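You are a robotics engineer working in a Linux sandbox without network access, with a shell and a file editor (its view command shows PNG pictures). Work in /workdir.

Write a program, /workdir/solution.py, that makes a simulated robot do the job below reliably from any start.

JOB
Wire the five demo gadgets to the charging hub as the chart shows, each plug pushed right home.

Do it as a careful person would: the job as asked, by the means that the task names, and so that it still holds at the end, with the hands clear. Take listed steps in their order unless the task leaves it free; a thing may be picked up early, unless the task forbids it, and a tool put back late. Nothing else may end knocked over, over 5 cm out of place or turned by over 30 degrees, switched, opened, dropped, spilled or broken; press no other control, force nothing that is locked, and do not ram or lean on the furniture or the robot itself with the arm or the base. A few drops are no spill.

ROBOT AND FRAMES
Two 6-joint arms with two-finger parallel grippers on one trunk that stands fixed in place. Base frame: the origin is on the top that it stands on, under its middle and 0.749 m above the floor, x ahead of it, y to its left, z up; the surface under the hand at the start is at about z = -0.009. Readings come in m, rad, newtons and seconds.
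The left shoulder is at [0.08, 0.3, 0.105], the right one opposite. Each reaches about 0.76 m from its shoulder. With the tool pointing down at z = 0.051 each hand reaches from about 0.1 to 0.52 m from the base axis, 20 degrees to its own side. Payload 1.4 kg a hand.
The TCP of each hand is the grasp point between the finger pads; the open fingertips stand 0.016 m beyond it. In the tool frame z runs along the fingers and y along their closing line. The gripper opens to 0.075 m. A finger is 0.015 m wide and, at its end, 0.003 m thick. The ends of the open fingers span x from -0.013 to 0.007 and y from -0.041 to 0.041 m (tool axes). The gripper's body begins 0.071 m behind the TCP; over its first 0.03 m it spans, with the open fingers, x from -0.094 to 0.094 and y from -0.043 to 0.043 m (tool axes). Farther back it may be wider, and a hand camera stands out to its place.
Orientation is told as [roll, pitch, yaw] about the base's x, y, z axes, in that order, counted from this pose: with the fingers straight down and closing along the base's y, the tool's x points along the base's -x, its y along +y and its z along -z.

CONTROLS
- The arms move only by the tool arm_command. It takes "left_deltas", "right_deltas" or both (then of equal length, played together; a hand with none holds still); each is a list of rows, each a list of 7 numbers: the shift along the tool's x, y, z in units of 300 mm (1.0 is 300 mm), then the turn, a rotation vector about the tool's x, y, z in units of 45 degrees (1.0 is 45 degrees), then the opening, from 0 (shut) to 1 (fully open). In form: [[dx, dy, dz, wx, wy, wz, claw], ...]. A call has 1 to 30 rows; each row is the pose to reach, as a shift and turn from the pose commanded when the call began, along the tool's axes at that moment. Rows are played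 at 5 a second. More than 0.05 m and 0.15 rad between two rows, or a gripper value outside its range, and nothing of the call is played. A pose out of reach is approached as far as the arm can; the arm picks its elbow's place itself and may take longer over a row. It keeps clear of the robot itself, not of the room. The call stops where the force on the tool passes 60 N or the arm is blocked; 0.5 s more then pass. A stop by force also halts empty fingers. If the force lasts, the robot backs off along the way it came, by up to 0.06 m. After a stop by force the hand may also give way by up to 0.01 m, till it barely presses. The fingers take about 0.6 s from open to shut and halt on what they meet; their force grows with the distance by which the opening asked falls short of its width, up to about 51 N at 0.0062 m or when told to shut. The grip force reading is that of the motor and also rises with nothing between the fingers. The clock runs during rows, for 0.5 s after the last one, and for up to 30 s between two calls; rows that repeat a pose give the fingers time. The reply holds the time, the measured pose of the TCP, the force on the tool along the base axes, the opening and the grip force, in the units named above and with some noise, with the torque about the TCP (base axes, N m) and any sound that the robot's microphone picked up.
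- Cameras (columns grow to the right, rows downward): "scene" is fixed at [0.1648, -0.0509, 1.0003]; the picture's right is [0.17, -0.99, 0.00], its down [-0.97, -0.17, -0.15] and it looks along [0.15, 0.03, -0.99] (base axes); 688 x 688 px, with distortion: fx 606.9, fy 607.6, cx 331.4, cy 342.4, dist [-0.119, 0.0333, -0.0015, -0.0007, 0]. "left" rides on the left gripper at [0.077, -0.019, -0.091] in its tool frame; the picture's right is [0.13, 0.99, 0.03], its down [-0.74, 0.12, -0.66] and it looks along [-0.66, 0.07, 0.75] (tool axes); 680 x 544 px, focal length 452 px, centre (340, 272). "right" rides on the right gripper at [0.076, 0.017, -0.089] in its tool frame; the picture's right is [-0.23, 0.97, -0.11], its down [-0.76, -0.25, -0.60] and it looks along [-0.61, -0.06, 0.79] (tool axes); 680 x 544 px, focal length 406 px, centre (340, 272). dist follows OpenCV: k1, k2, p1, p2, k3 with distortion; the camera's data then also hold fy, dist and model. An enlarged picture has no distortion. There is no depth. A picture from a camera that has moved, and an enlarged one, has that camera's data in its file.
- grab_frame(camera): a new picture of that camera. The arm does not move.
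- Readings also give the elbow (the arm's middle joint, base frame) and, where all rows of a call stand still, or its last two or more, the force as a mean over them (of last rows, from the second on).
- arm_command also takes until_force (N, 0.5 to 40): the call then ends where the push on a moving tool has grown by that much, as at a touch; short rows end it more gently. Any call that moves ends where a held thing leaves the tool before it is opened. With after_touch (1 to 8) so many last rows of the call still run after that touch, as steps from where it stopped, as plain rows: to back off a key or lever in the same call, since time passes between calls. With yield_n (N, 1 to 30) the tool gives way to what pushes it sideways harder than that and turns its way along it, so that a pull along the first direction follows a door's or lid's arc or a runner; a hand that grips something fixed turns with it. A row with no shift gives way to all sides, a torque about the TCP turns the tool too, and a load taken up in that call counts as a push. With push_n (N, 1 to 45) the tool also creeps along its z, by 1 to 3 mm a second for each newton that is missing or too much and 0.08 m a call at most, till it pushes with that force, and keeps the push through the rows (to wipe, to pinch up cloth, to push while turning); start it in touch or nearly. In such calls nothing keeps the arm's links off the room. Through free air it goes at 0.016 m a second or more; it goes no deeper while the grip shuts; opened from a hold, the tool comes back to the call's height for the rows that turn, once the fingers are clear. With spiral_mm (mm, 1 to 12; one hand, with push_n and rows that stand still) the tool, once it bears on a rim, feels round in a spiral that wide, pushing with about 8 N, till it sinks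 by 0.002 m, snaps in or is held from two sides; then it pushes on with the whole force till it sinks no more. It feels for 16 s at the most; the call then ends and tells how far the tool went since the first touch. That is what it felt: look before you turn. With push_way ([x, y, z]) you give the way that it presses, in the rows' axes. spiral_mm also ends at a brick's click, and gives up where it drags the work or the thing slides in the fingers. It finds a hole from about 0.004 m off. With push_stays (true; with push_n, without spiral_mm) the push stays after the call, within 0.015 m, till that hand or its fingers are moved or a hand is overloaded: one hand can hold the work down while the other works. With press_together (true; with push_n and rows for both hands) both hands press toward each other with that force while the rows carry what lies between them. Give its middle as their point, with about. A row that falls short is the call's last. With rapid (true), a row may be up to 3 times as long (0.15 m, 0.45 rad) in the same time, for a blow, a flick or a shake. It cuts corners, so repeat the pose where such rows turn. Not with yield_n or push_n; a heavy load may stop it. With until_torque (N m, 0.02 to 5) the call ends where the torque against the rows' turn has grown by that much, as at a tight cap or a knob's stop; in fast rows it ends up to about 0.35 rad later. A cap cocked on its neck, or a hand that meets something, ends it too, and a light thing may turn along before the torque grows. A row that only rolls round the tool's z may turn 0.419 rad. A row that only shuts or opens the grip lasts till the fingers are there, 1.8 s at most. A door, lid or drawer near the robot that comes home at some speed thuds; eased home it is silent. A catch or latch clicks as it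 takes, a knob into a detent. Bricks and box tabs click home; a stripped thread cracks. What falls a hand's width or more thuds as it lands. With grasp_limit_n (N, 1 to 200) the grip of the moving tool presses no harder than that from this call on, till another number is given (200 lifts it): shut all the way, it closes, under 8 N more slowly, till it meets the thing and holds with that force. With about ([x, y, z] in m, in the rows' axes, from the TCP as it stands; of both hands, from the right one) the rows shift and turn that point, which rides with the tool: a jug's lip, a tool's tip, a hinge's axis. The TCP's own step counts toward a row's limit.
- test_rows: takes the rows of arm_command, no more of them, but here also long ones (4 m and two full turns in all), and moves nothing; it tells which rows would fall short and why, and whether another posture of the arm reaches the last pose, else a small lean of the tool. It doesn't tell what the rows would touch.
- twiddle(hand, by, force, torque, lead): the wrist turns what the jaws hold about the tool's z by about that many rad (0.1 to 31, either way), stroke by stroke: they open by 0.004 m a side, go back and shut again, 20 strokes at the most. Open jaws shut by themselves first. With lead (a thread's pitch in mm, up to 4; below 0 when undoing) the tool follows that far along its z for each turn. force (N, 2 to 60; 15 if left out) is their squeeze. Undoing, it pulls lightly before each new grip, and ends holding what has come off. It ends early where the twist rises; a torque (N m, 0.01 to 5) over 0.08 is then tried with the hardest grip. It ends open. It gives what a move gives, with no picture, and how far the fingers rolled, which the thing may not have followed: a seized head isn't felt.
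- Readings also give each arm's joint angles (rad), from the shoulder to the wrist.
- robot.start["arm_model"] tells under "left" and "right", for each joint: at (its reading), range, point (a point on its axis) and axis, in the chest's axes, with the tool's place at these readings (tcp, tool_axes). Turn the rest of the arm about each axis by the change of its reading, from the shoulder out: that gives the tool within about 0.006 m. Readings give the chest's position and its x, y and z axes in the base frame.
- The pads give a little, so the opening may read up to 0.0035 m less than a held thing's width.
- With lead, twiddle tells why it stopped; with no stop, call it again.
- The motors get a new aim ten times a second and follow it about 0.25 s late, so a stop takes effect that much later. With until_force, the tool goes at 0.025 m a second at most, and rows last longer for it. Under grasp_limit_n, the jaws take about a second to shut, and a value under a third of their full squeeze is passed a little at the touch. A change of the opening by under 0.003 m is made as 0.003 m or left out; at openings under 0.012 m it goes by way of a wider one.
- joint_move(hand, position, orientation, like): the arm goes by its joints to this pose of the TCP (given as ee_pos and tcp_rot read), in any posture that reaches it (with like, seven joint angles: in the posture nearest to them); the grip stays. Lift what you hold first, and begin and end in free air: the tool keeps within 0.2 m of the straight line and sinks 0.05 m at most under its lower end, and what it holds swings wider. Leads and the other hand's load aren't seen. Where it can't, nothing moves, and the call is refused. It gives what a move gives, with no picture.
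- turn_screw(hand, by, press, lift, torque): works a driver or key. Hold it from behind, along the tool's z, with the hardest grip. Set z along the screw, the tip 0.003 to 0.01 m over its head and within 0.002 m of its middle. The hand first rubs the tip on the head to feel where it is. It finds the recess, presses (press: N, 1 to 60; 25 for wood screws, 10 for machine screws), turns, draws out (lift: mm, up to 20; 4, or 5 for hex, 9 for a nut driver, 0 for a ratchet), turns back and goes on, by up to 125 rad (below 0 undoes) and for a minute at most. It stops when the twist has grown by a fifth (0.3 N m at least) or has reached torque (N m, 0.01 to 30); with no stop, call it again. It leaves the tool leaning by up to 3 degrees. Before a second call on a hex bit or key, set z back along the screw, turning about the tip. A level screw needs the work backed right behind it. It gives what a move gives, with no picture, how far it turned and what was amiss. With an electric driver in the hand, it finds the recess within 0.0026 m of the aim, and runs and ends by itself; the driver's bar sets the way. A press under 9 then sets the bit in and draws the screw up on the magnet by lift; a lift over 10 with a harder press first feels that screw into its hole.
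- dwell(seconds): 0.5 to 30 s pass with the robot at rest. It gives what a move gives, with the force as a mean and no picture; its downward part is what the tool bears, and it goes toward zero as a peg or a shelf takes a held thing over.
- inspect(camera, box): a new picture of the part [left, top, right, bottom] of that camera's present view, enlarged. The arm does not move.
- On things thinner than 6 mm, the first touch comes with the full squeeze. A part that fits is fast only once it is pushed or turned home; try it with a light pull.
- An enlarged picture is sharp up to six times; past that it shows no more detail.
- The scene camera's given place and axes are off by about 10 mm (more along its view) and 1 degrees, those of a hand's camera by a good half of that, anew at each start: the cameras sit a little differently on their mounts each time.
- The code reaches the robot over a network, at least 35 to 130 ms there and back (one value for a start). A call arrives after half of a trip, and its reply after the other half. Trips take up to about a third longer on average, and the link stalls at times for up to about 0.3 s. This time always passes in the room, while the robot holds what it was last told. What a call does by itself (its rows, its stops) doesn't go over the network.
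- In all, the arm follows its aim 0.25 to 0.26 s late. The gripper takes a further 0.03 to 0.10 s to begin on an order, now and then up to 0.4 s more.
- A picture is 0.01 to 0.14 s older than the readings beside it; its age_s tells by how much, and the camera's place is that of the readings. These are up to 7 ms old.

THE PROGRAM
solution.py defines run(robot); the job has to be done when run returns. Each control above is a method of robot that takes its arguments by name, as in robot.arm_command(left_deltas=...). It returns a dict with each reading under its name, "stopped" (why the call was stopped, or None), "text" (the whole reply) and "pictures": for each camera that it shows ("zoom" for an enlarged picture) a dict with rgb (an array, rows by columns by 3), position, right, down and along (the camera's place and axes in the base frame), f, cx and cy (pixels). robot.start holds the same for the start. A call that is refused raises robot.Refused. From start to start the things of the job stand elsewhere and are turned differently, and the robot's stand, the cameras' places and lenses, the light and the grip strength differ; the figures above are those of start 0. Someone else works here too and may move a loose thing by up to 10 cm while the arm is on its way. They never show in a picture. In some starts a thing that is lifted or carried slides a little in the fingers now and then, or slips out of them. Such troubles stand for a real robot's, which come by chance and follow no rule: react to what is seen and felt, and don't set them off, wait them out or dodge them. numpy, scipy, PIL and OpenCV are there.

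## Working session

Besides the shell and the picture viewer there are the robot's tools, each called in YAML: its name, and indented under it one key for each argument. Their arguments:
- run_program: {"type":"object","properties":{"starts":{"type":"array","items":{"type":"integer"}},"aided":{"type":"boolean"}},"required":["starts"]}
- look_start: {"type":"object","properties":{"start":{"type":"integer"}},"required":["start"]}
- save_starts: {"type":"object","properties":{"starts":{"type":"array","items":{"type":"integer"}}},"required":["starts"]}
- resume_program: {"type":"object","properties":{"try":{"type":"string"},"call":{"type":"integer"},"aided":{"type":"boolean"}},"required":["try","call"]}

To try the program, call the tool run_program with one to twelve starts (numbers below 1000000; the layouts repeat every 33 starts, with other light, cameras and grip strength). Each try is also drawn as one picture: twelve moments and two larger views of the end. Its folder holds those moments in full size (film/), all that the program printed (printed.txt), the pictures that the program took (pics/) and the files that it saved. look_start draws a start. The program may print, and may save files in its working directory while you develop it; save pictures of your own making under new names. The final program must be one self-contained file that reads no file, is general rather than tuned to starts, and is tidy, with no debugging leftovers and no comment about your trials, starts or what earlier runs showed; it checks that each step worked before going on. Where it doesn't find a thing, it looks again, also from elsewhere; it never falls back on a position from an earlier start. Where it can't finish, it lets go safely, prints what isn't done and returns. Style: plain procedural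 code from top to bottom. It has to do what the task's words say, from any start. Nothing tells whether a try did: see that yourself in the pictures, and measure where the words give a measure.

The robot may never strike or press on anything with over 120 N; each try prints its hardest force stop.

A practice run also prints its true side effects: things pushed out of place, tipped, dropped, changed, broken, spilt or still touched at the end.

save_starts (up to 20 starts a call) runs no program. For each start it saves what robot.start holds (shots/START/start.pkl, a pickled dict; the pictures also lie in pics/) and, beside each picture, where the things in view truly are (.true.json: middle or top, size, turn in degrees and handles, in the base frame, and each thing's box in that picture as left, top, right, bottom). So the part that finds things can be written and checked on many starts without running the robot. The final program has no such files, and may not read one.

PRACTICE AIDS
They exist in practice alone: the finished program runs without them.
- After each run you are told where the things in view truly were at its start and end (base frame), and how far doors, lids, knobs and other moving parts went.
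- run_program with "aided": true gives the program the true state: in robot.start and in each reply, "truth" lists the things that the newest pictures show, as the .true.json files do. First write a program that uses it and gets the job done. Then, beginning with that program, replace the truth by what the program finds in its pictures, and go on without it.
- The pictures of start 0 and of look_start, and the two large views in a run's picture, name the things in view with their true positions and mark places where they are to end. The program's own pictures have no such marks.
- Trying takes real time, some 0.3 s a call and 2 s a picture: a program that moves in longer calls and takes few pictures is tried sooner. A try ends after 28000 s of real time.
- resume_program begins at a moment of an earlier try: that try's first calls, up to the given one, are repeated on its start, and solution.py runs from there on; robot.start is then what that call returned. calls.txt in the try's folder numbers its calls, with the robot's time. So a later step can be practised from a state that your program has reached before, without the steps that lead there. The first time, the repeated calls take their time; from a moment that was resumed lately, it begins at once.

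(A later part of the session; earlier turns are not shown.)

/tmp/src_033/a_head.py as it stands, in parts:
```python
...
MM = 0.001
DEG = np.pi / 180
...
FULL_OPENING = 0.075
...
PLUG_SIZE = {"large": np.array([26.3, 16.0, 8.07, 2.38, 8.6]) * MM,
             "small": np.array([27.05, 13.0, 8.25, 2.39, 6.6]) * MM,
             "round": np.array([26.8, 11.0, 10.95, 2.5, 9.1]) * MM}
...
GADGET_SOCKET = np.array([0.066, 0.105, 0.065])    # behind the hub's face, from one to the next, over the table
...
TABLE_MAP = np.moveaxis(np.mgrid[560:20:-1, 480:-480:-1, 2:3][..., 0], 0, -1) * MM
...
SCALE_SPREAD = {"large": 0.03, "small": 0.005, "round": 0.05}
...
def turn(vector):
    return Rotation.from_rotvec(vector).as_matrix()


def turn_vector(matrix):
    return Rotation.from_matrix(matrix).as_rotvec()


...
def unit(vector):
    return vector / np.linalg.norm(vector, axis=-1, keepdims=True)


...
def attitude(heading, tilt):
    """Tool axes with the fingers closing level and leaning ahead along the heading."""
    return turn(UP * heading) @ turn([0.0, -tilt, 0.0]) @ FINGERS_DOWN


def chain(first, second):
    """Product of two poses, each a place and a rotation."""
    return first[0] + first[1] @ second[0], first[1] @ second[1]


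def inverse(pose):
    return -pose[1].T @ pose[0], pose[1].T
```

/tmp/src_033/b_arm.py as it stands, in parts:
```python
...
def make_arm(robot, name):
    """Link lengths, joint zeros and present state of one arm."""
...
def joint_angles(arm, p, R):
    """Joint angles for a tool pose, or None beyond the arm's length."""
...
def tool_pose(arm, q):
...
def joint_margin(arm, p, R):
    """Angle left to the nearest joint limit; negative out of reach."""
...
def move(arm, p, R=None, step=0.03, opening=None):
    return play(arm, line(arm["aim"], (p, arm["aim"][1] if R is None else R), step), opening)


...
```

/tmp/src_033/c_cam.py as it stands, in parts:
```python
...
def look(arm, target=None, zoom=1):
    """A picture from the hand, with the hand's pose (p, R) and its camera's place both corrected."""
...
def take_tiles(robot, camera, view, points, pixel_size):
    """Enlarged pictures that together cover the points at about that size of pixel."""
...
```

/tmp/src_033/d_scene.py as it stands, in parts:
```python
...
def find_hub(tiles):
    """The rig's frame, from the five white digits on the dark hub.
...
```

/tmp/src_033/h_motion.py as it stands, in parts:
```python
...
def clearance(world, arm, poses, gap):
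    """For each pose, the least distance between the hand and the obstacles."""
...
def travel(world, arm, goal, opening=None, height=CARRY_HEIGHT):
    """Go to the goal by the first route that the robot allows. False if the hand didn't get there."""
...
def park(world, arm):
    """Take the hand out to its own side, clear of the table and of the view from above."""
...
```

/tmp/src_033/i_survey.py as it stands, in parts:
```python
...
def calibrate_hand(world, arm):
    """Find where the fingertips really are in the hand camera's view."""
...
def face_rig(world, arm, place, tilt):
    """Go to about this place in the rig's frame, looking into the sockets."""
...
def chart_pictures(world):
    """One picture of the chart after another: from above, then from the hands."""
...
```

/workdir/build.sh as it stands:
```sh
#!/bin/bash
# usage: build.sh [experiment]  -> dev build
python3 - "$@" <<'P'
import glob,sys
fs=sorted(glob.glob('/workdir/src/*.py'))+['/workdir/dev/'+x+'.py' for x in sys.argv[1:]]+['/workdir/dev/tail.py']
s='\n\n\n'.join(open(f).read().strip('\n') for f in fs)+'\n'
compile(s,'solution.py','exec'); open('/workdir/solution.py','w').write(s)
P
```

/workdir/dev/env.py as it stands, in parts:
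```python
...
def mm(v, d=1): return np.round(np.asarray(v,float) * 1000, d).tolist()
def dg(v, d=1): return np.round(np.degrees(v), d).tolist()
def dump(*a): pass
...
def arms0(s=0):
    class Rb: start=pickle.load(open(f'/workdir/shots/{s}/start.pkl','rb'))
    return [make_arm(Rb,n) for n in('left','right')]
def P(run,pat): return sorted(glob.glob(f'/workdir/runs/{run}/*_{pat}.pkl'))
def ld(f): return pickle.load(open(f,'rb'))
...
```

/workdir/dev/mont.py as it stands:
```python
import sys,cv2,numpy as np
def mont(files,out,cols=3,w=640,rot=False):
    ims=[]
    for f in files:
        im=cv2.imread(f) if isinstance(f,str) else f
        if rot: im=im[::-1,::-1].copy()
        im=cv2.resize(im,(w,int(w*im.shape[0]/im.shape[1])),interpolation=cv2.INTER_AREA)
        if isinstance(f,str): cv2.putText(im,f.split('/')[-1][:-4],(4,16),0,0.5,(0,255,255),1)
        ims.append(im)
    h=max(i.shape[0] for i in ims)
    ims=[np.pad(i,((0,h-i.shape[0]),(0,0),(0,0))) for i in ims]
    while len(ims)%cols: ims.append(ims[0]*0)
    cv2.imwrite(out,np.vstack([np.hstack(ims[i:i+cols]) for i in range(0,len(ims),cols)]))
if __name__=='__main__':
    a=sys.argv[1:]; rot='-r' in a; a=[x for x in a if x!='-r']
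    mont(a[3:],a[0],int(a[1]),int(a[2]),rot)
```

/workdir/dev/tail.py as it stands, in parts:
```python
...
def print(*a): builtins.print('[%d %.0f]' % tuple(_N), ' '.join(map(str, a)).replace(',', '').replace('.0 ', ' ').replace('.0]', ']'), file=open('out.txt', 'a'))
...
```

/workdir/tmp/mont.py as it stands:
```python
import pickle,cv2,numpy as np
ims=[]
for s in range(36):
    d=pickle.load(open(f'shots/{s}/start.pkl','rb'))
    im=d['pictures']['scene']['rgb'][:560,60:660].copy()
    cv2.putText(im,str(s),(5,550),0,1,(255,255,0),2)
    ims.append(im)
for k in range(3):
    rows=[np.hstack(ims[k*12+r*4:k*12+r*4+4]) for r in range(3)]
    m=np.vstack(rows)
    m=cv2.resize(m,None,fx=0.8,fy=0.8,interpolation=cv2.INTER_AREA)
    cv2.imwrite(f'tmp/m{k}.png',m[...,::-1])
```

View /tmp/v.png

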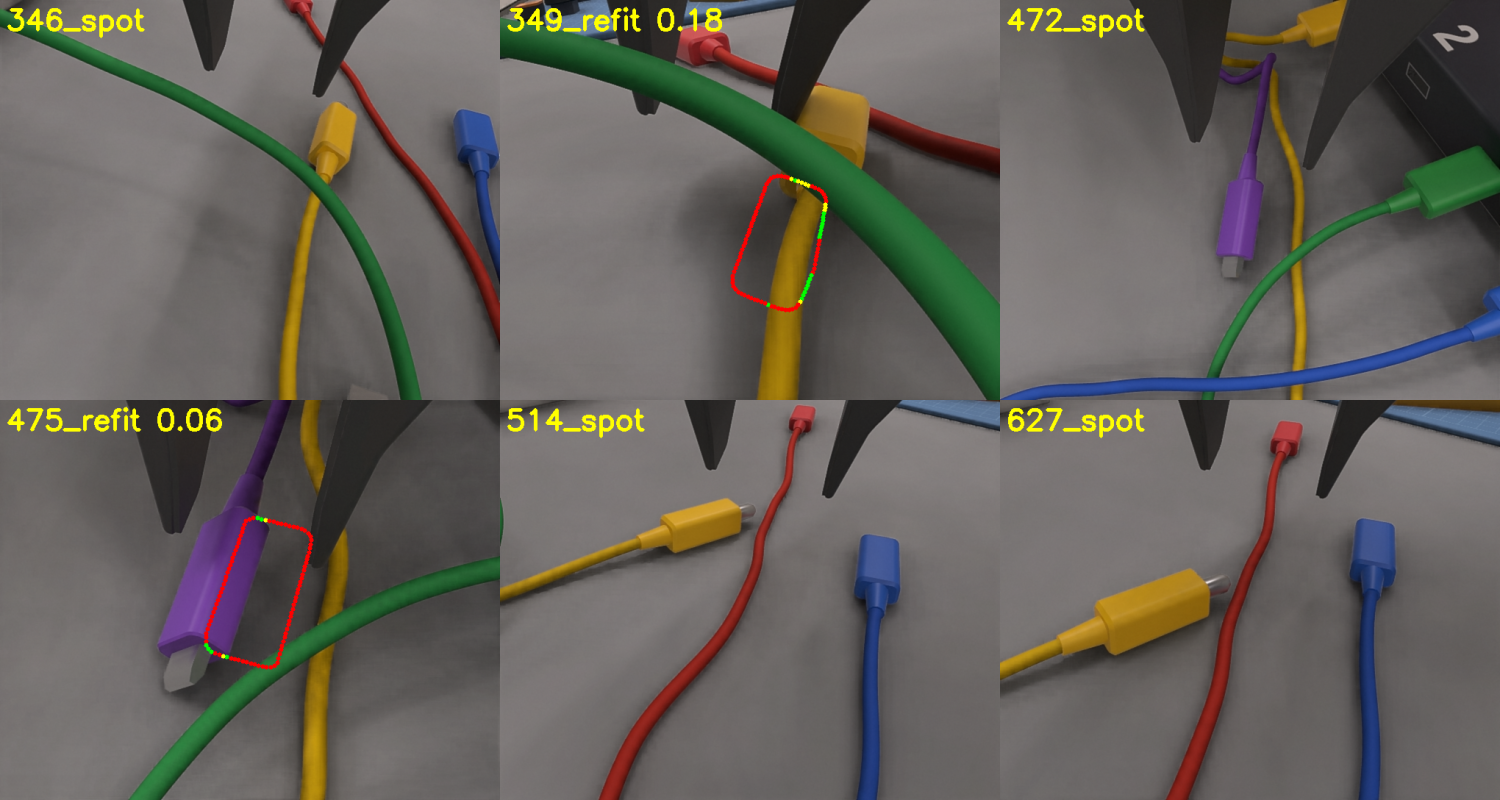

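```bash
cd /workdir && cat > dev/t12.py <<'E'
exec(open('/workdir/dev/env.py').read())
import re,os
rows=[]
for run in sorted(glob.glob('/workdir/runs/03[123]_start*')):
    L=open(run+'/out.txt').read().splitlines(); s=int(run.split('start')[1]); arms=dict(zip(('left','right'),arms0(s%33)))
    num=lambda t:[np.array(x.split(),float) for x in re.findall(r'\[([-\d. e]*)\]',t)]
    lean={}; port={}; cur=[]
    for l in L:
        if 'JOB' in l: break
        if ' lean' in l: cur.append(num(l)[2])
        if 'ports' in l: port[l.split()[3]]=num(l)[1]
    gs=sorted(glob.glob(run+'/*_gadget.pkl'))
    if len(gs)!=6 or len(cur)!=4: continue
    out={}
    for name,g,le in (('left',gs[0],cur[1]),('right',gs[3],cur[3])):
        pic,rig,e=ld(g); Rt=pic['R']; Rr=turn(-le*DEG)@Rt
        out[name]=dict(p=pic['p'],Rr=Rr,lean=le*DEG,port=rig['axes']@port[name]*MM,spots=[],arm=arms[name])
    job=None
    for l in L:
        if 'JOB' in l:
            m=re.search(r"truth \(\[([^\]]*)\] (\S+) (\S+)\) \('([a-z ]+)' '(\w+)'",l); job=m and m.group(4) in('plug in','shift') and (np.array(m.group(1).split(),float)*MM,m.group(5),float(m.group(2)),float(m.group(3)))
        elif job and '  spot' in l and float(l.split()[-2])>0.8:
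            n=int(num(l)[0][0]); pic,_,j,_,exp=ld(run+'/%04d_spot.pkl'%n)
            out[job[1]]['spots'].append((pic['p'],pic['R'],pic['position'],exp[0]+exp[1]@num(l)[1]*MM,exp[1]@turn(num(l)[2]*DEG),job[0],job[2],job[3],j['kind']))
    for o in out.values(): o['arm']={k:v for k,v in o['arm'].items() if k not in('robot','camera')}
    rows.append((run[14:],out))
pickle.dump(rows,open('/tmp/cal.pkl','wb'))
E
python3 dev/t12.py; cat > dev/t13.py <<'E'
exec(open('/workdir/dev/env.py').read())
rows=ld('/tmp/cal.pkl')
def jac(arm,p,R):
    q=joint_angles(arm,p,R); P0=tool_pose(arm,q); return np.array([np.r_[x[0]-P0[0],turn_vector(x[1]@P0[1].T)]/1e-5 for x in (tool_pose(arm,q+d) for d in 1e-5*np.eye(7))]).T
def resid(o,d):
    r=[]
    for p,R,eye,seen,Rs,true,h,t,k in o['spots']:
        c=chain(tool_pose(o['arm'],joint_angles(o['arm'],p,R)+d),inverse((p,R))); s=c[0]+c[1]@seen; v=unit(c[1]@(seen-eye)); e=s-true; r.append(e-0.7*v*(e@v))
    return np.array(r).reshape(-1,3)
A=[];tot={}
for run,out in rows:
    for n,o in out.items():
        if len(o['spots'])<5: continue
        f=optimize.least_squares(lambda d:np.r_[resid(o,d).ravel()/0.002,(jac(o['arm'],o['p'],o['Rr'])[3:]@d-o['lean'])/(0.7*DEG),d/(6*DEG)],np.zeros(7),loss='soft_l1')
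        A.append(f.x); rms=lambda d:np.median(np.linalg.norm(resid(o,d),axis=1))*1000
        Jr=jac(o['arm'],o['p'],o['Rr'])[3:]; res={'none':rms(np.zeros(7)),'fit':rms(f.x)}
        for nm,sg in {'wrist':[0,0,0,0,1,1,1],'mix':[.2,.2,0,.2,1,1,1],'mix2':[.4,.3,0,.4,1,1,1]}.items():
            res[nm]=rms(np.array(sg)*(np.linalg.pinv(Jr*sg)@o['lean']))
        for k,v in res.items(): tot.setdefault(k,[]).append(v)
        if res['none']>17: print(run,n,len(o['spots']),dg(o['lean']),dg(f.x),{k:round(v) for k,v in res.items()})
print(dg(np.mean(A,0)),dg(np.std(A,0)))
for k,v in tot.items(): print(k,np.percentile(v,[50,90,100]).round(1))
E
python3 dev/t13.py
```

```text
031_start27 left 11 [2.3, 0.1, 0.8] [-1.1, 1.3, 0.0, 0.9, -0.3, 0.5, -0.2] {'none': 18, 'fit': 4, 'wrist': 11, 'mix': 10, 'mix2': 9}
031_start29 right 10 [-1.5, 3.0, 1.7] [-1.7, 1.0, 0.0, 1.3, 1.1, -0.8, -0.5] {'none': 21, 'fit': 3, 'wrist': 15, 'mix': 15, 'mix2': 15}
031_start5 right 11 [5.1, -2.2, 1.3] [0.4, -0.4, 0.0, 0.3, -2.2, -2.7, 1.5] {'none': 17, 'fit': 4, 'wrist': 19, 'mix': 18, 'mix2': 18}
032_start27 left 6 [2.3, -0.0, 0.7] [-0.9, 1.1, 0.0, 0.9, 0.1, 0.9, -0.4] {'none': 19, 'fit': 2, 'wrist': 11, 'mix': 11, 'mix2': 10}
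032_start29 right 8 [-1.5, 3.0, 1.7] [-1.4, 1.8, -0.0, 0.8, 0.7, -0.5, 0.5] {'none': 23, 'fit': 4, 'wrist': 18, 'mix': 18, 'mix2': 17}
033_start10 right 10 [-3.4, 0.8, 2.1] [-0.4, 2.5, 0.0, 0.1, 0.4, 2.0, -1.1] {'none': 17, 'fit': 4, 'wrist': 12, 'mix': 12, 'mix2': 12}
033_start20 left 7 [8.6, 2.7, 0.8] [-2.8, 4.6, -0.0, -3.0, 5.6, 1.0, -2.9] {'none': 43, 'fit': 3, 'wrist': 29, 'mix': 26, 'mix2': 22}
033_start23 left 7 [2.7, 1.7, -0.1] [-1.2, 1.0, 0.0, 1.4, 0.3, -0.2, -0.8] {'none': 22, 'fit': 3, 'wrist': 13, 'mix': 12, 'mix2': 11}
033_start23 right 7 [-6.2, -1.0, 2.1] [-0.1, 1.7, -0.0, 0.4, -0.3, 2.6, -4.7] {'none': 22, 'fit': 2, 'wrist': 9, 'mix': 9, 'mix2': 10}
033_start3 left 12 [2.4, -0.4, 1.6] [-0.3, 2.0, -0.0, -0.8, 2.2, 2.8, 1.4] {'none': 22, 'fit': 3, 'wrist': 10, 'mix': 10, 'mix2': 9}
[-0.3, 1.0, -0.0, 0.6, -0.5, 0.1, -1.0] [1.0, 1.2, 0.0, 1.0, 1.7, 1.4, 2.2]
none [12.2 21.8 42.5]
fit [3.1 4.2 5.4]
wrist [11.4 16.  29.1]
mix [10.8 15.9 26. ]
mix2 [10.  17.2 22.3]
```

```bash
cd /workdir
cat > dev/cal.py <<'E'
def run(robot):
    world = {"robot": robot, "arms": [make_arm(robot, name) for name in ("left", "right")],
             "view": robot.start["pictures"]["scene"], "table": 0.0, "scale": dict.fromkeys(PLUG_SIZE, 1.0),
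             "scale weight": {kind: spread ** -2 for kind, spread in SCALE_SPREAD.items()}, "gadgets": {}, "jobs": []}
    for arm in world["arms"]:
        move(arm, np.array([0.25, arm["p"][1], 0.17]), attitude(0, 15 * DEG))
        park(world, arm)
    tiles = take_tiles(world["robot"], "scene", world["view"], TABLE_MAP[60:480:10, 150:-150:10], 0.7 * MM)
    rig = world["rig"] = find_hub(tiles)
    D = dict(tiles=tiles, rig=rig, truth=dict(robot.truth), chart=next(chart_pictures(world)))
    for arm in world["arms"]:
        calibrate_hand(world, arm); s = arm["side"]; pics = []; leans = []
        for x, y, h, t in ((0.2, -0.1, -70, 15), (0.2, -0.02, 70, -5), (0.16, 0.12, 0, 5), (0.2, 0.14, -80, 5), (0.23, 0.32, -50, 5)):
            pose = np.array([x, y * s, 0.14]), attitude(h * DEG * s, t * DEG)
            print(joint_margin(arm, *pose), clearance(world, arm, [pose], FULL_OPENING), travel(world, arm, pose, FULL_OPENING))
            pics.append(look(arm))
        for place, t in (([-0.085, 0.04 * s, 0.105], 33), ([-0.07, GADGET_SOCKET[1] * s, 0.125], 48)):
            face_rig(world, arm, place, t * DEG); leans.append(look(arm))
        D[arm["name"]] = dict(arm={k: v for k, v in arm.items() if k != "robot"}, pics=pics, leans=leans)
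        if s > 0: park(world, arm)
    pickle.dump(D, open("D.pkl", "wb"))
E
python3 - <<'E'
exec(open('/workdir/dev/env.py').read())
w=ld(P('032_start27','table')[0]); 
for arm in arms0(27):
    s=arm['side']
    for x, y, h, t in ((0.2, -0.1, -70, 15), (0.2, -0.02, 70, -5), (0.16, 0.12, 0, 5), (0.2, 0.14, -80, 5), (0.23, 0.32, -50, 5)):
        pose = np.array([x, y * s, 0.14]), attitude(h * DEG * s, t * DEG)
        print(round(joint_margin(arm,*pose),2), mm(clearance(w,arm,[pose],FULL_OPENING)),end='; ')
    print()
E
./build.sh cal; sed -n 21,53p src/d_scene.py; sed -n 1,52p src/e_rig.py
```

```text
0.25 [64.7]; -0.19 [85.3]; 0.18 [71.4]; 0.21 [74.0]; 0.15 [56.3]; 
0.26 [64.7]; -0.19 [84.9]; 0.18 [75.6]; 0.21 [74.7]; 0.15 [60.2]; 
def find_hub(tiles):
    """The rig's frame, from the five white digits on the dark hub.

    Its origin is on the table under the middle port; its axes run into the ports, to the left and up.
    """
    points = grid(UP * 0.03, np.eye(3)[0], np.arange(0.55, 0.22, -MM), np.eye(3)[1], np.arange(0.4, -0.4, -MM))
    grey = mosaic(tiles, points).min(2)
    level = np.median(grey[grey > 0])
    ground = cv2.morphologyEx(cv2.GaussianBlur(grey, (0, 0), 1), cv2.MORPH_OPEN, np.ones((13, 13)))
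    marks = cv2.GaussianBlur(np.maximum(grey - ground, 0), (0, 0), 3) / level
    around = (cv2.blur(grey, (27, 27)) * 729 - cv2.blur(grey, (17, 17)) * 289) / 440
    peaks = (marks == cv2.dilate(marks, np.ones((15, 15)))) & (marks > 0.1) & (around < 0.95 * level)
    spots, strength = points[peaks][:, :2], marks[peaks]
    best, row = 0, None
    for a in spots:
        for b in spots:
            for steps, first in ((4, 0), (3, 0), (3, -1)):
                step = (b - a) / steps
                if not (0.035 < np.hypot(*step) < 0.049 and -step[1] > 0.85 * np.hypot(*step)):
                    continue
                apart = np.linalg.norm((a + np.outer(np.arange(5) + first, step))[:, None] - spots, axis=2)
                nearest, found = apart.argmin(1), apart.min(1) < 0.0035
                score = strength[nearest] @ found
                if found.sum() >= 4 and score > best:
                    best, row = score, (np.arange(-2, 3)[found], spots[nearest][found])
    if row is None:
        return None
    step, centre = np.polyfit(*row, 1)
    heading = np.arctan2(step[0], -step[1])
    axes = turn(UP * heading)
    return {"origin": np.r_[centre, -0.004] - 0.013 * axes[:, 0], "axes": axes, "heading": heading,
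            "pitch": np.hypot(*step)}

# ---------------------------------------------------------------- hub and gadgets, seen from a hand

def gripper_mask(picture, margin):
    """Where the hand's own fingers and body fill its camera's picture."""
    mask = np.zeros(picture["rgb"].shape[:2], np.uint8)
    parts = [[(x, y, z) for x in (-95, 7) for y in (-50, 50) for z in (-66, -120)]]
    for side in (-1, 1):
        sections = [[(x, side * (picture["gap"] / MM / 2 + y), z) for x in (front, 6.5) for y in (0, thick)]
                    for z, front, thick in ((16, -7, 3), (-10, -32, 8), (-54, -94, 26), (-68, -94, 26))]
        parts += [a + b for a, b in zip(sections, sections[1:])]
    for part in parts:
        pixels = project(picture, picture["p"] + MM * np.array(part) @ picture["R"].T)
        cv2.fillConvexPoly(mask, cv2.convexHull(np.clip(pixels, -2e4, 2e4).astype(np.int32)), 1)
    return cv2.dilate(mask, np.ones((3, 3)), iterations=int(margin * picture["f"] / 0.13))


def cord_mask(picture):
    """Where cords and plugs, or other broad and vivid things, are in a close picture."""
    image = cv2.GaussianBlur(picture["rgb"], (0, 0), 1.5)
    vivid = (hue_and_saturation(image)[1] > 0.35).astype(np.uint8)
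    count, labels, stats, _ = cv2.connectedComponentsWithStats(vivid)
    long = stats[:, [cv2.CC_STAT_WIDTH, cv2.CC_STAT_HEIGHT]].max(1) > 0.1 * picture["f"]
    return cv2.dilate(vivid * long[labels], np.ones((7, 7)))


def lean_of_hand(picture, rig):
    """Turn vector from the hand's attitude as read to its true one, from the rig's level and upright edges."""
    ends = cv2.createLineSegmentDetector().detect(cv2.cvtColor(picture["rgb"], cv2.COLOR_RGB2GRAY))[0]
    ends = np.zeros((0, 2, 2)) if ends is None else ends.reshape(-1, 2, 2)
    length = np.linalg.norm(ends[:, 0] - ends[:, 1], axis=1)
    column, row = np.clip(ends.mean(1).astype(int), 0, np.array(picture["rgb"].shape[1::-1]) - 1).T
    use = (length > 14) & (gripper_mask(picture, 0.003)[row, column] == 0)
    ends, length = ends[use], length[use]
    a, b = rays(picture, ends[:, 0]), rays(picture, ends[:, 1])
    normal, middle = unit(np.cross(a, b)), unit(a + b)
    eye, way = (picture["position"] - rig["origin"]) @ rig["axes"], middle @ rig["axes"]
    hit = eye + way * (0.06 - eye[0]) / np.maximum(way[:, :1], 0.01)
    allowed = np.column_stack([(hit[:, 2] < 0.045) & (np.abs(hit[:, 1]) < 0.27)] * 2 + [hit[:, 2] > 0.0])
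    spread = np.hypot(0.15 * DEG, 1.6 / length ** 1.5)[:, None]
    foreshortening = np.sqrt(np.maximum(1 - way ** 2, 0.1))

    def misfit(w, slack):
        angles = np.abs(normal @ turn(w).T @ rig["axes"]) / foreshortening
        errors = np.where(allowed, angles / np.hypot(spread, slack), 99).min(1)
        return np.r_[np.sqrt(length / 30) * errors / np.sqrt(1 + errors ** 2 / 3), w / (3 * DEG)]

    w = np.zeros(3)
    for slack in np.array([3, 1.5, 0.7, 0.3, 0]) * DEG:
        w = optimize.least_squares(misfit, w, args=(slack,), x_scale=DEG).x
    rig["dbg"] = ends, misfit(w, 0)[:-3] / np.sqrt(length / 30)  # DEV
    return w
```

```bash
cd /workdir && sed -i 's/(0.2, -0.02, 70, -5)/(0.18, 0.0, 40, 3)/' dev/cal.py && python3 - <<'E'
exec(open('/workdir/dev/env.py').read())
w=ld(P('032_start27','table')[0]); 
for arm in arms0(27):
    s=arm['side']; print(dg(arm['range']))
    for x, y, h, t in ((0.18, 0.0, 40, 3),):
        pose = np.array([x, y * s, 0.14]), attitude(h * DEG * s, t * DEG)
        print(round(joint_margin(arm,*pose),2), mm(clearance(w,arm,[pose],FULL_OPENING)))
E
./build.sh cal
```

```text
[[-148.0, 173.0], [-88.0, 118.0], [0.0, 0.0], [2.0, 175.0], [-88.0, 88.0], [2.0, 178.0], [-118.0, 118.0]]
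0.13 [91.2]
[[-148.0, 173.0], [-88.0, 118.0], [0.0, 0.0], [2.0, 175.0], [-88.0, 88.0], [2.0, 178.0], [-118.0, 118.0]]
0.13 [91.1]
```

run_program:
  starts: [20,3,23,29,27,5,10,22]
  aided: true

```text
start 20: the program ran to its end; ended at 68 s after 65 calls; force stops 0; side effects: none; picture: runs/034_start20/film.png
truly, at the start (base frame, m): yellow lead middle [0.295, 0.061, -0.004]; yellow large plug middle [0.275, 0.231, -0.003], turned 7.0 degrees; yellow round plug middle [0.313, -0.11, -0.001], turned -176.0 degrees; red lead middle [0.226, -0.143, -0.004]; red large plug middle [0.154, 0.012, -0.003], turned 25.0 degrees; red small plug middle [0.297, -0.298, -0.003], turned -155.0 degrees; green lead middle [0.327, -0.005, -0.004]; green large plug middle [0.33, 0.166, -0.003], turned -2.0 degrees; green round plug middle [0.32, -0.177, -0.001], turned 173.0 degrees; blue lead middle [0.212, -0.021, -0.002]; blue large plug middle [0.218, 0.15, -0.003], turned -1.0 degrees; blue small plug middle [0.216, -0.191, -0.003], turned -174.0 degrees; purple lead middle [0.225, 0.055, -0.001]; purple large plug middle [0.246, 0.214, -0.002], turned -14.0 degrees; purple small plug middle [0.276, -0.078, -0.001], turned -154.0 degrees; camera module middle [0.394, -0.415, 0.008], turned -87.0 degrees
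truly, at the end (base frame, m): yellow lead middle [0.295, 0.061, -0.004]; yellow large plug middle [0.275, 0.231, -0.003], turned 7.0 degrees; yellow round plug middle [0.313, -0.11, -0.001], turned -176.0 degrees; red lead middle [0.226, -0.143, -0.004]; red large plug middle [0.154, 0.012, -0.003], turned 25.0 degrees; green lead middle [0.327, -0.005, -0.004]; green large plug middle [0.33, 0.166, -0.003], turned -2.0 degrees; green round plug middle [0.32, -0.177, -0.001], turned 173.0 degrees; blue lead middle [0.212, -0.021, -0.002]; blue large plug middle [0.218, 0.15, -0.003], turned -1.0 degrees; blue small plug middle [0.216, -0.191, -0.003], turned -174.0 degrees; purple lead middle [0.225, 0.055, -0.001]; purple large plug middle [0.246, 0.214, -0.002], turned -14.0 degrees; purple small plug middle [0.276, -0.078, -0.001], turned -154.0 degrees; wiring chart middle [0.592, -0.029, 0.206], turned -83.0 degrees; camera module middle [0.394, -0.415, 0.008], turned -87.0 degrees

start 3: the program ran to its end; ended at 71 s after 65 calls; force stops 0; side effects: none; picture: runs/034_start3/film.png
truly, at the start (base frame, m): yellow lead middle [0.302, 0.147, -0.003]; yellow large plug middle [0.361, 0.306, -0.003], turned -11.0 degrees; yellow round plug middle [0.267, -0.012, -0.001], turned -167.0 degrees; red lead middle [0.129, -0.074, -0.005]; red large plug middle [0.133, 0.095, -0.003], turned -3.0 degrees; red small plug middle [0.111, -0.241, -0.003], turned 162.0 degrees; green lead middle [0.289, -0.074, -0.005]; green large plug middle [0.313, 0.096, -0.003], turned -12.0 degrees; green round plug middle [0.28, -0.246, -0.002], turned 178.0 degrees; blue lead middle [0.315, 0.065, -0.005]; blue large plug middle [0.273, 0.212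, -0.002], turned 56.0 degrees; blue small plug middle [0.29, -0.101, -0.003], turned 174.0 degrees; purple lead middle [0.161, 0.011, -0.005]; purple large plug middle [0.156, 0.183, -0.003], turned 2.0 degrees; purple small plug middle [0.166, -0.159, -0.003], turned -179.0 degrees; camera module middle [0.306, -0.405, 0.008], turned -95.0 degrees
truly, at the end (base frame, m): yellow lead middle [0.302, 0.147, -0.003]; yellow large plug middle [0.361, 0.306, -0.003], turned -11.0 degrees; yellow round plug middle [0.267, -0.012, -0.001], turned -167.0 degrees; red lead middle [0.129, -0.074, -0.005]; red large plug middle [0.133, 0.095, -0.003], turned -3.0 degrees; red small plug middle [0.111, -0.241, -0.003], turned 162.0 degrees; green lead middle [0.289, -0.074, -0.005]; green large plug middle [0.313, 0.096, -0.003], turned -12.0 degrees; green round plug middle [0.28, -0.246, -0.002], turned 178.0 degrees; blue lead middle [0.315, 0.065, -0.005]; blue large plug middle [0.273, 0.212, -0.002], turned 56.0 degrees; blue small plug middle [0.29, -0.101, -0.003], turned 174.0 degrees; purple lead middle [0.161, 0.011, -0.005]; purple large plug middle [0.156, 0.183, -0.003], turned 2.0 degrees; wiring chart middle [0.556, -0.035, 0.233], turned -96.0 degrees; camera module middle [0.306, -0.405, 0.008], turned -95.0 degrees

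start 23: the program ran to its end; ended at 69 s after 66 calls; force stops 0; side effects: none; picture: runs/034_start23/film.png
truly, at the start (base frame, m): yellow lead middle [0.249, 0.103, -0.001]; yellow large plug middle [0.308, 0.259, 0.001], turned -39.0 degrees; yellow round plug middle [0.258, -0.056, 0.003], turned -146.0 degrees; red lead middle [0.205, -0.013, 0.0]; red large plug middle [0.183, 0.157, 0.001], turned 7.0 degrees; red small plug middle [0.218, -0.183, 0.001], turned -177.0 degrees; green lead middle [0.315, -0.055, -0.001]; green large plug middle [0.336, 0.112, 0.001], turned -18.0 degrees; green round plug middle [0.347, -0.221, 0.003], turned -161.0 degrees; blue lead middle [0.163, 0.031, 0.001]; blue large plug middle [0.255, 0.172, 0.002], turned -38.0 degrees; blue small plug middle [0.141, -0.127, 0.001], turned -167.0 degrees; purple lead middle [0.198, 0.076, -0.001]; purple large plug middle [0.228, 0.244, 0.001], turned -7.0 degrees; purple small plug middle [0.164, -0.091, 0.001], turned 171.0 degrees; camera module middle [0.389, -0.405, 0.012], turned -88.0 degrees
truly, at the end (base frame, m): yellow lead middle [0.249, 0.103, -0.001]; yellow large plug middle [0.308, 0.259, 0.001], turned -39.0 degrees; yellow round plug middle [0.258, -0.056, 0.003], turned -146.0 degrees; red lead middle [0.205, -0.013, 0.0]; red large plug middle [0.183, 0.157, 0.001], turned 7.0 degrees; green lead middle [0.315, -0.055, -0.001]; green large plug middle [0.336, 0.112, 0.001], turned -18.0 degrees; green round plug middle [0.347, -0.221, 0.003], turned -161.0 degrees; blue lead middle [0.163, 0.031, 0.001]; blue large plug middle [0.255, 0.172, 0.002], turned -38.0 degrees; blue small plug middle [0.141, -0.127, 0.001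], turned -167.0 degrees; purple lead middle [0.198, 0.076, -0.001]; purple large plug middle [0.228, 0.244, 0.001], turned -7.0 degrees; purple small plug middle [0.164, -0.091, 0.001], turned 171.0 degrees; wiring chart middle [0.602, -0.013, 0.202], turned -88.0 degrees; camera module middle [0.389, -0.405, 0.012], turned -88.0 degrees

start 29: the program ran to its end; ended at 70 s after 65 calls; force stops 0; side effects: none; picture: runs/034_start29/film.png
truly, at the start (base frame, m): yellow lead middle [0.331, 0.069, 0.0]; yellow large plug middle [0.32, 0.229, 0.001], turned 35.0 degrees; yellow round plug middle [0.303, -0.098, 0.002], turned 161.0 degrees; red lead middle [0.159, -0.137, -0.001]; red large plug middle [0.099, 0.018, 0.001], turned -3.0 degrees; red small plug middle [0.242, -0.286, 0.001], turned -158.0 degrees; green lead middle [0.336, -0.081, -0.001]; green large plug middle [0.331, 0.09, 0.002], turned 0.0 degrees; green round plug middle [0.342, -0.255, 0.002], turned -179.0 degrees; blue lead middle [0.233, -0.051, -0.001]; blue large plug middle [0.177, 0.108, 0.001], turned 30.0 degrees; blue small plug middle [0.282, -0.209, 0.001], turned -160.0 degrees; purple lead middle [0.232, 0.098, 0.0]; purple large plug middle [0.202, 0.262, 0.001], turned 14.0 degrees; purple small plug middle [0.177, -0.044, 0.001], turned 120.0 degrees; front cover middle [0.309, -0.468, 0.006], turned -112.0 degrees
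truly, at the end (base frame, m): yellow lead middle [0.331, 0.069, 0.0]; yellow large plug middle [0.32, 0.229, 0.001], turned 35.0 degrees; yellow round plug middle [0.303, -0.098, 0.002], turned 161.0 degrees; red lead middle [0.159, -0.137, -0.001]; red large plug middle [0.099, 0.018, 0.001], turned -3.0 degrees; green lead middle [0.336, -0.081, -0.001]; green large plug middle [0.331, 0.09, 0.002], turned 0.0 degrees; green round plug middle [0.342, -0.255, 0.002], turned -179.0 degrees; blue lead middle [0.233, -0.051, -0.001]; blue large plug middle [0.177, 0.108, 0.001], turned 30.0 degrees; purple lead middle [0.232, 0.098, 0.0]; purple large plug middle [0.202, 0.262, 0.001], turned 14.0 degrees; purple small plug middle [0.177, -0.044, 0.001], turned 120.0 degrees; wiring chart middle [0.599, -0.061, 0.207], turned -87.0 degrees; camera module middle [0.401, -0.45, 0.011], turned -89.0 degrees; front cover middle [0.309, -0.468, 0.006], turned -112.0 degrees

start 27: the program ran to its end; ended at 68 s after 66 calls; force stops 0; side effects: none; picture: runs/034_start27/film.png
truly, at the start (base frame, m): yellow lead middle [0.293, -0.038, -0.003]; yellow large plug middle [0.281, 0.132, -0.003], turned 4.0 degrees; yellow round plug middle [0.3, -0.21, -0.001], turned 179.0 degrees; red lead middle [0.103, -0.017, -0.004]; red large plug middle [0.076, 0.15, -0.003], turned 2.0 degrees; red small plug middle [0.149, -0.178, -0.002], turned -178.0 degrees; green lead middle [0.184, 0.014, -0.004]; green large plug middle [0.147, 0.177, -0.003], turned 15.0 degrees; green round plug middle [0.182, -0.156, -0.001], turned 173.0 degrees; blue lead middle [0.285, -0.118, -0.004]; blue large plug middle [0.301, 0.052, -0.003], turned -2.0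 degrees; blue small plug middle [0.269, -0.287, -0.002], turned 177.0 degrees; purple lead middle [0.253, 0.148, -0.004]; purple large plug middle [0.279, 0.313, -0.003], turned -18.0 degrees; purple small plug middle [0.257, -0.014, -0.002], turned 166.0 degrees; wiring chart middle [0.549, 0.078, 0.207], turned -92.0 degrees
truly, at the end (base frame, m): yellow lead middle [0.293, -0.038, -0.003]; yellow large plug middle [0.281, 0.132, -0.003], turned 4.0 degrees; yellow round plug middle [0.3, -0.21, -0.001], turned 179.0 degrees; red lead middle [0.103, -0.017, -0.004]; red large plug middle [0.076, 0.15, -0.003], turned 2.0 degrees; red small plug middle [0.149, -0.178, -0.002], turned -178.0 degrees; green lead middle [0.184, 0.014, -0.004]; green large plug middle [0.147, 0.177, -0.003], turned 15.0 degrees; green round plug middle [0.182, -0.156, -0.001], turned 173.0 degrees; blue lead middle [0.285, -0.118, -0.004]; blue large plug middle [0.301, 0.052, -0.003], turned -2.0 degrees; blue small plug middle [0.269, -0.287, -0.002], turned 177.0 degrees; purple lead middle [0.253, 0.148, -0.004]; purple large plug middle [0.279, 0.313, -0.003], turned -18.0 degrees; purple small plug middle [0.257, -0.014, -0.002], turned 166.0 degrees; wiring chart middle [0.549, 0.078, 0.207], turned -92.0 degrees

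start 5: the program ran to its end; ended at 68 s after 66 calls; force stops 0; side effects: none; picture: runs/034_start5/film.png
truly, at the start (base frame, m): yellow lead middle [0.268, -0.056, 0.004]; yellow large plug middle [0.216, 0.082, 0.004], turned 27.0 degrees; yellow round plug middle [0.31, -0.218, 0.003], turned -170.0 degrees; red lead middle [0.162, -0.19, 0.001]; red large plug middle [0.138, -0.037, 0.002], turned -16.0 degrees; red small plug middle [0.255, -0.312, 0.004], turned -125.0 degrees; green lead middle [0.271, -0.129, 0.001]; green large plug middle [0.18, 0.009, 0.002], turned 46.0 degrees; green round plug middle [0.311, -0.294, 0.003], turned -173.0 degrees; blue lead middle [0.245, -0.13, 0.004]; blue large plug middle [0.21, 0.019, 0.002], turned 29.0 degrees; blue small plug middle [0.164, -0.251, 0.002], turned 114.0 degrees; purple lead middle [0.251, -0.084, 0.002]; purple large plug middle [0.305, 0.058, 0.004], turned -56.0 degrees; purple small plug middle [0.226, -0.251, 0.002], turned 173.0 degrees; wiring chart middle [0.541, -0.195, 0.207], turned -92.0 degrees
truly, at the end (base frame, m): yellow lead middle [0.268, -0.056, 0.004]; yellow large plug middle [0.216, 0.082, 0.004], turned 27.0 degrees; yellow round plug middle [0.31, -0.218, 0.003], turned -170.0 degrees; red lead middle [0.162, -0.19, 0.001]; red large plug middle [0.138, -0.037, 0.002], turned -16.0 degrees; red small plug middle [0.255, -0.312, 0.004], turned -125.0 degrees; green lead middle [0.271, -0.129, 0.001]; green large plug middle [0.18, 0.009, 0.002], turned 46.0 degrees; green round plug middle [0.311, -0.294, 0.003], turned -173.0 degrees; blue lead middle [0.245, -0.13, 0.004]; blue large plug middle [0.21, 0.019, 0.002], turned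 29.0 degrees; purple lead middle [0.251, -0.084, 0.002]; purple large plug middle [0.305, 0.058, 0.004], turned -56.0 degrees; wiring chart middle [0.541, -0.195, 0.207], turned -92.0 degrees; camera module middle [0.329, -0.499, 0.012], turned -92.0 degrees; front cover middle [0.205, -0.51, 0.007], turned -114.0 degrees

start 10: the program ran to its end; ended at 71 s after 66 calls; force stops 0; side effects: none; picture: runs/034_start10/film.png
truly, at the start (base frame, m): yellow lead middle [0.343, 0.072, -0.001]; yellow large plug middle [0.354, 0.242, 0.0], turned -4.0 degrees; yellow round plug middle [0.332, -0.098, 0.001], turned 176.0 degrees; red lead middle [0.261, -0.104, 0.001]; red large plug middle [0.153, 0.002, 0.001], turned 82.0 degrees; red small plug middle [0.329, -0.254, 0.001], turned -137.0 degrees; green lead middle [0.345, 0.055, 0.001]; green large plug middle [0.279, 0.208, 0.0], turned 28.0 degrees; green round plug middle [0.363, -0.111, 0.002], turned 172.0 degrees; blue lead middle [0.402, -0.109, -0.001]; blue large plug middle [0.38, 0.051, 0.0], turned -13.0 degrees; blue small plug middle [0.437, -0.273, 0.001], turned 179.0 degrees; purple lead middle [0.227, -0.025, 0.0]; purple large plug middle [0.183, 0.11, 0.003], turned -18.0 degrees; purple small plug middle [0.323, -0.163, 0.001], turned -141.0 degrees; front cover middle [0.4, -0.439, 0.006], turned -107.0 degrees
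truly, at the end (base frame, m): yellow lead middle [0.343, 0.072, -0.001]; yellow large plug middle [0.354, 0.242, 0.0], turned -4.0 degrees; yellow round plug middle [0.332, -0.098, 0.001], turned 176.0 degrees; red lead middle [0.261, -0.104, 0.001]; red large plug middle [0.153, 0.002, 0.001], turned 82.0 degrees; green lead middle [0.345, 0.055, 0.001]; green large plug middle [0.279, 0.208, 0.0], turned 28.0 degrees; green round plug middle [0.363, -0.111, 0.002], turned 172.0 degrees; blue lead middle [0.402, -0.109, -0.001]; blue large plug middle [0.38, 0.051, 0.0], turned -13.0 degrees; purple lead middle [0.227, -0.025, 0.0]; purple large plug middle [0.183, 0.11, 0.003], turned -18.0 degrees; purple small plug middle [0.323, -0.163, 0.001], turned -141.0 degrees; wiring chart middle [0.651, 0.036, 0.209], turned -81.0 degrees; camera module middle [0.485, -0.396, 0.011], turned -81.0 degrees; front cover middle [0.4, -0.439, 0.006], turned -107.0 degrees

start 22: the program ran to its end; ended at 69 s after 65 calls; force stops 0; side effects: none; picture: runs/034_start22/film.png
truly, at the start (base frame, m): yellow lead middle [0.303, 0.138, -0.006]; yellow large plug middle [0.355, 0.301, -0.004], turned -18.0 degrees; yellow round plug middle [0.25, -0.027, -0.002], turned 163.0 degrees; red lead middle [0.098, 0.031, -0.006]; red large plug middle [0.164, 0.165, -0.004], turned -49.0 degrees; red small plug middle [0.12, -0.121, -0.004], turned 179.0 degrees; green lead middle [0.304, 0.086, -0.005]; green large plug middle [0.285, 0.253, -0.004], turned 5.0 degrees; green round plug middle [0.326, -0.077, -0.002], turned 170.0 degrees; blue lead middle [0.211, -0.09, -0.006]; blue large plug middle [0.24, 0.079, -0.004], turned -10.0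 degrees; blue small plug middle [0.182, -0.258, -0.004], turned 170.0 degrees; purple lead middle [0.186, 0.022, -0.006]; purple large plug middle [0.233, 0.182, -0.004], turned -14.0 degrees; purple small plug middle [0.186, -0.14, -0.004], turned -168.0 degrees; camera module middle [0.31, -0.428, 0.006], turned -98.0 degrees
truly, at the end (base frame, m): yellow lead middle [0.303, 0.138, -0.006]; yellow large plug middle [0.355, 0.301, -0.004], turned -18.0 degrees; yellow round plug middle [0.25, -0.027, -0.002], turned 163.0 degrees; red lead middle [0.098, 0.031, -0.006]; red large plug middle [0.164, 0.165, -0.004], turned -49.0 degrees; red small plug middle [0.12, -0.121, -0.004], turned 179.0 degrees; green lead middle [0.304, 0.086, -0.005]; green large plug middle [0.285, 0.253, -0.004], turned 5.0 degrees; green round plug middle [0.326, -0.077, -0.002], turned 170.0 degrees; blue lead middle [0.211, -0.09, -0.006]; blue large plug middle [0.24, 0.079, -0.004], turned -10.0 degrees; blue small plug middle [0.182, -0.258, -0.004], turned 170.0 degrees; purple lead middle [0.186, 0.022, -0.006]; purple large plug middle [0.233, 0.182, -0.004], turned -14.0 degrees; purple small plug middle [0.186, -0.14, -0.004], turned -168.0 degrees; wiring chart middle [0.586, -0.034, 0.231], turned -98.0 degrees
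```

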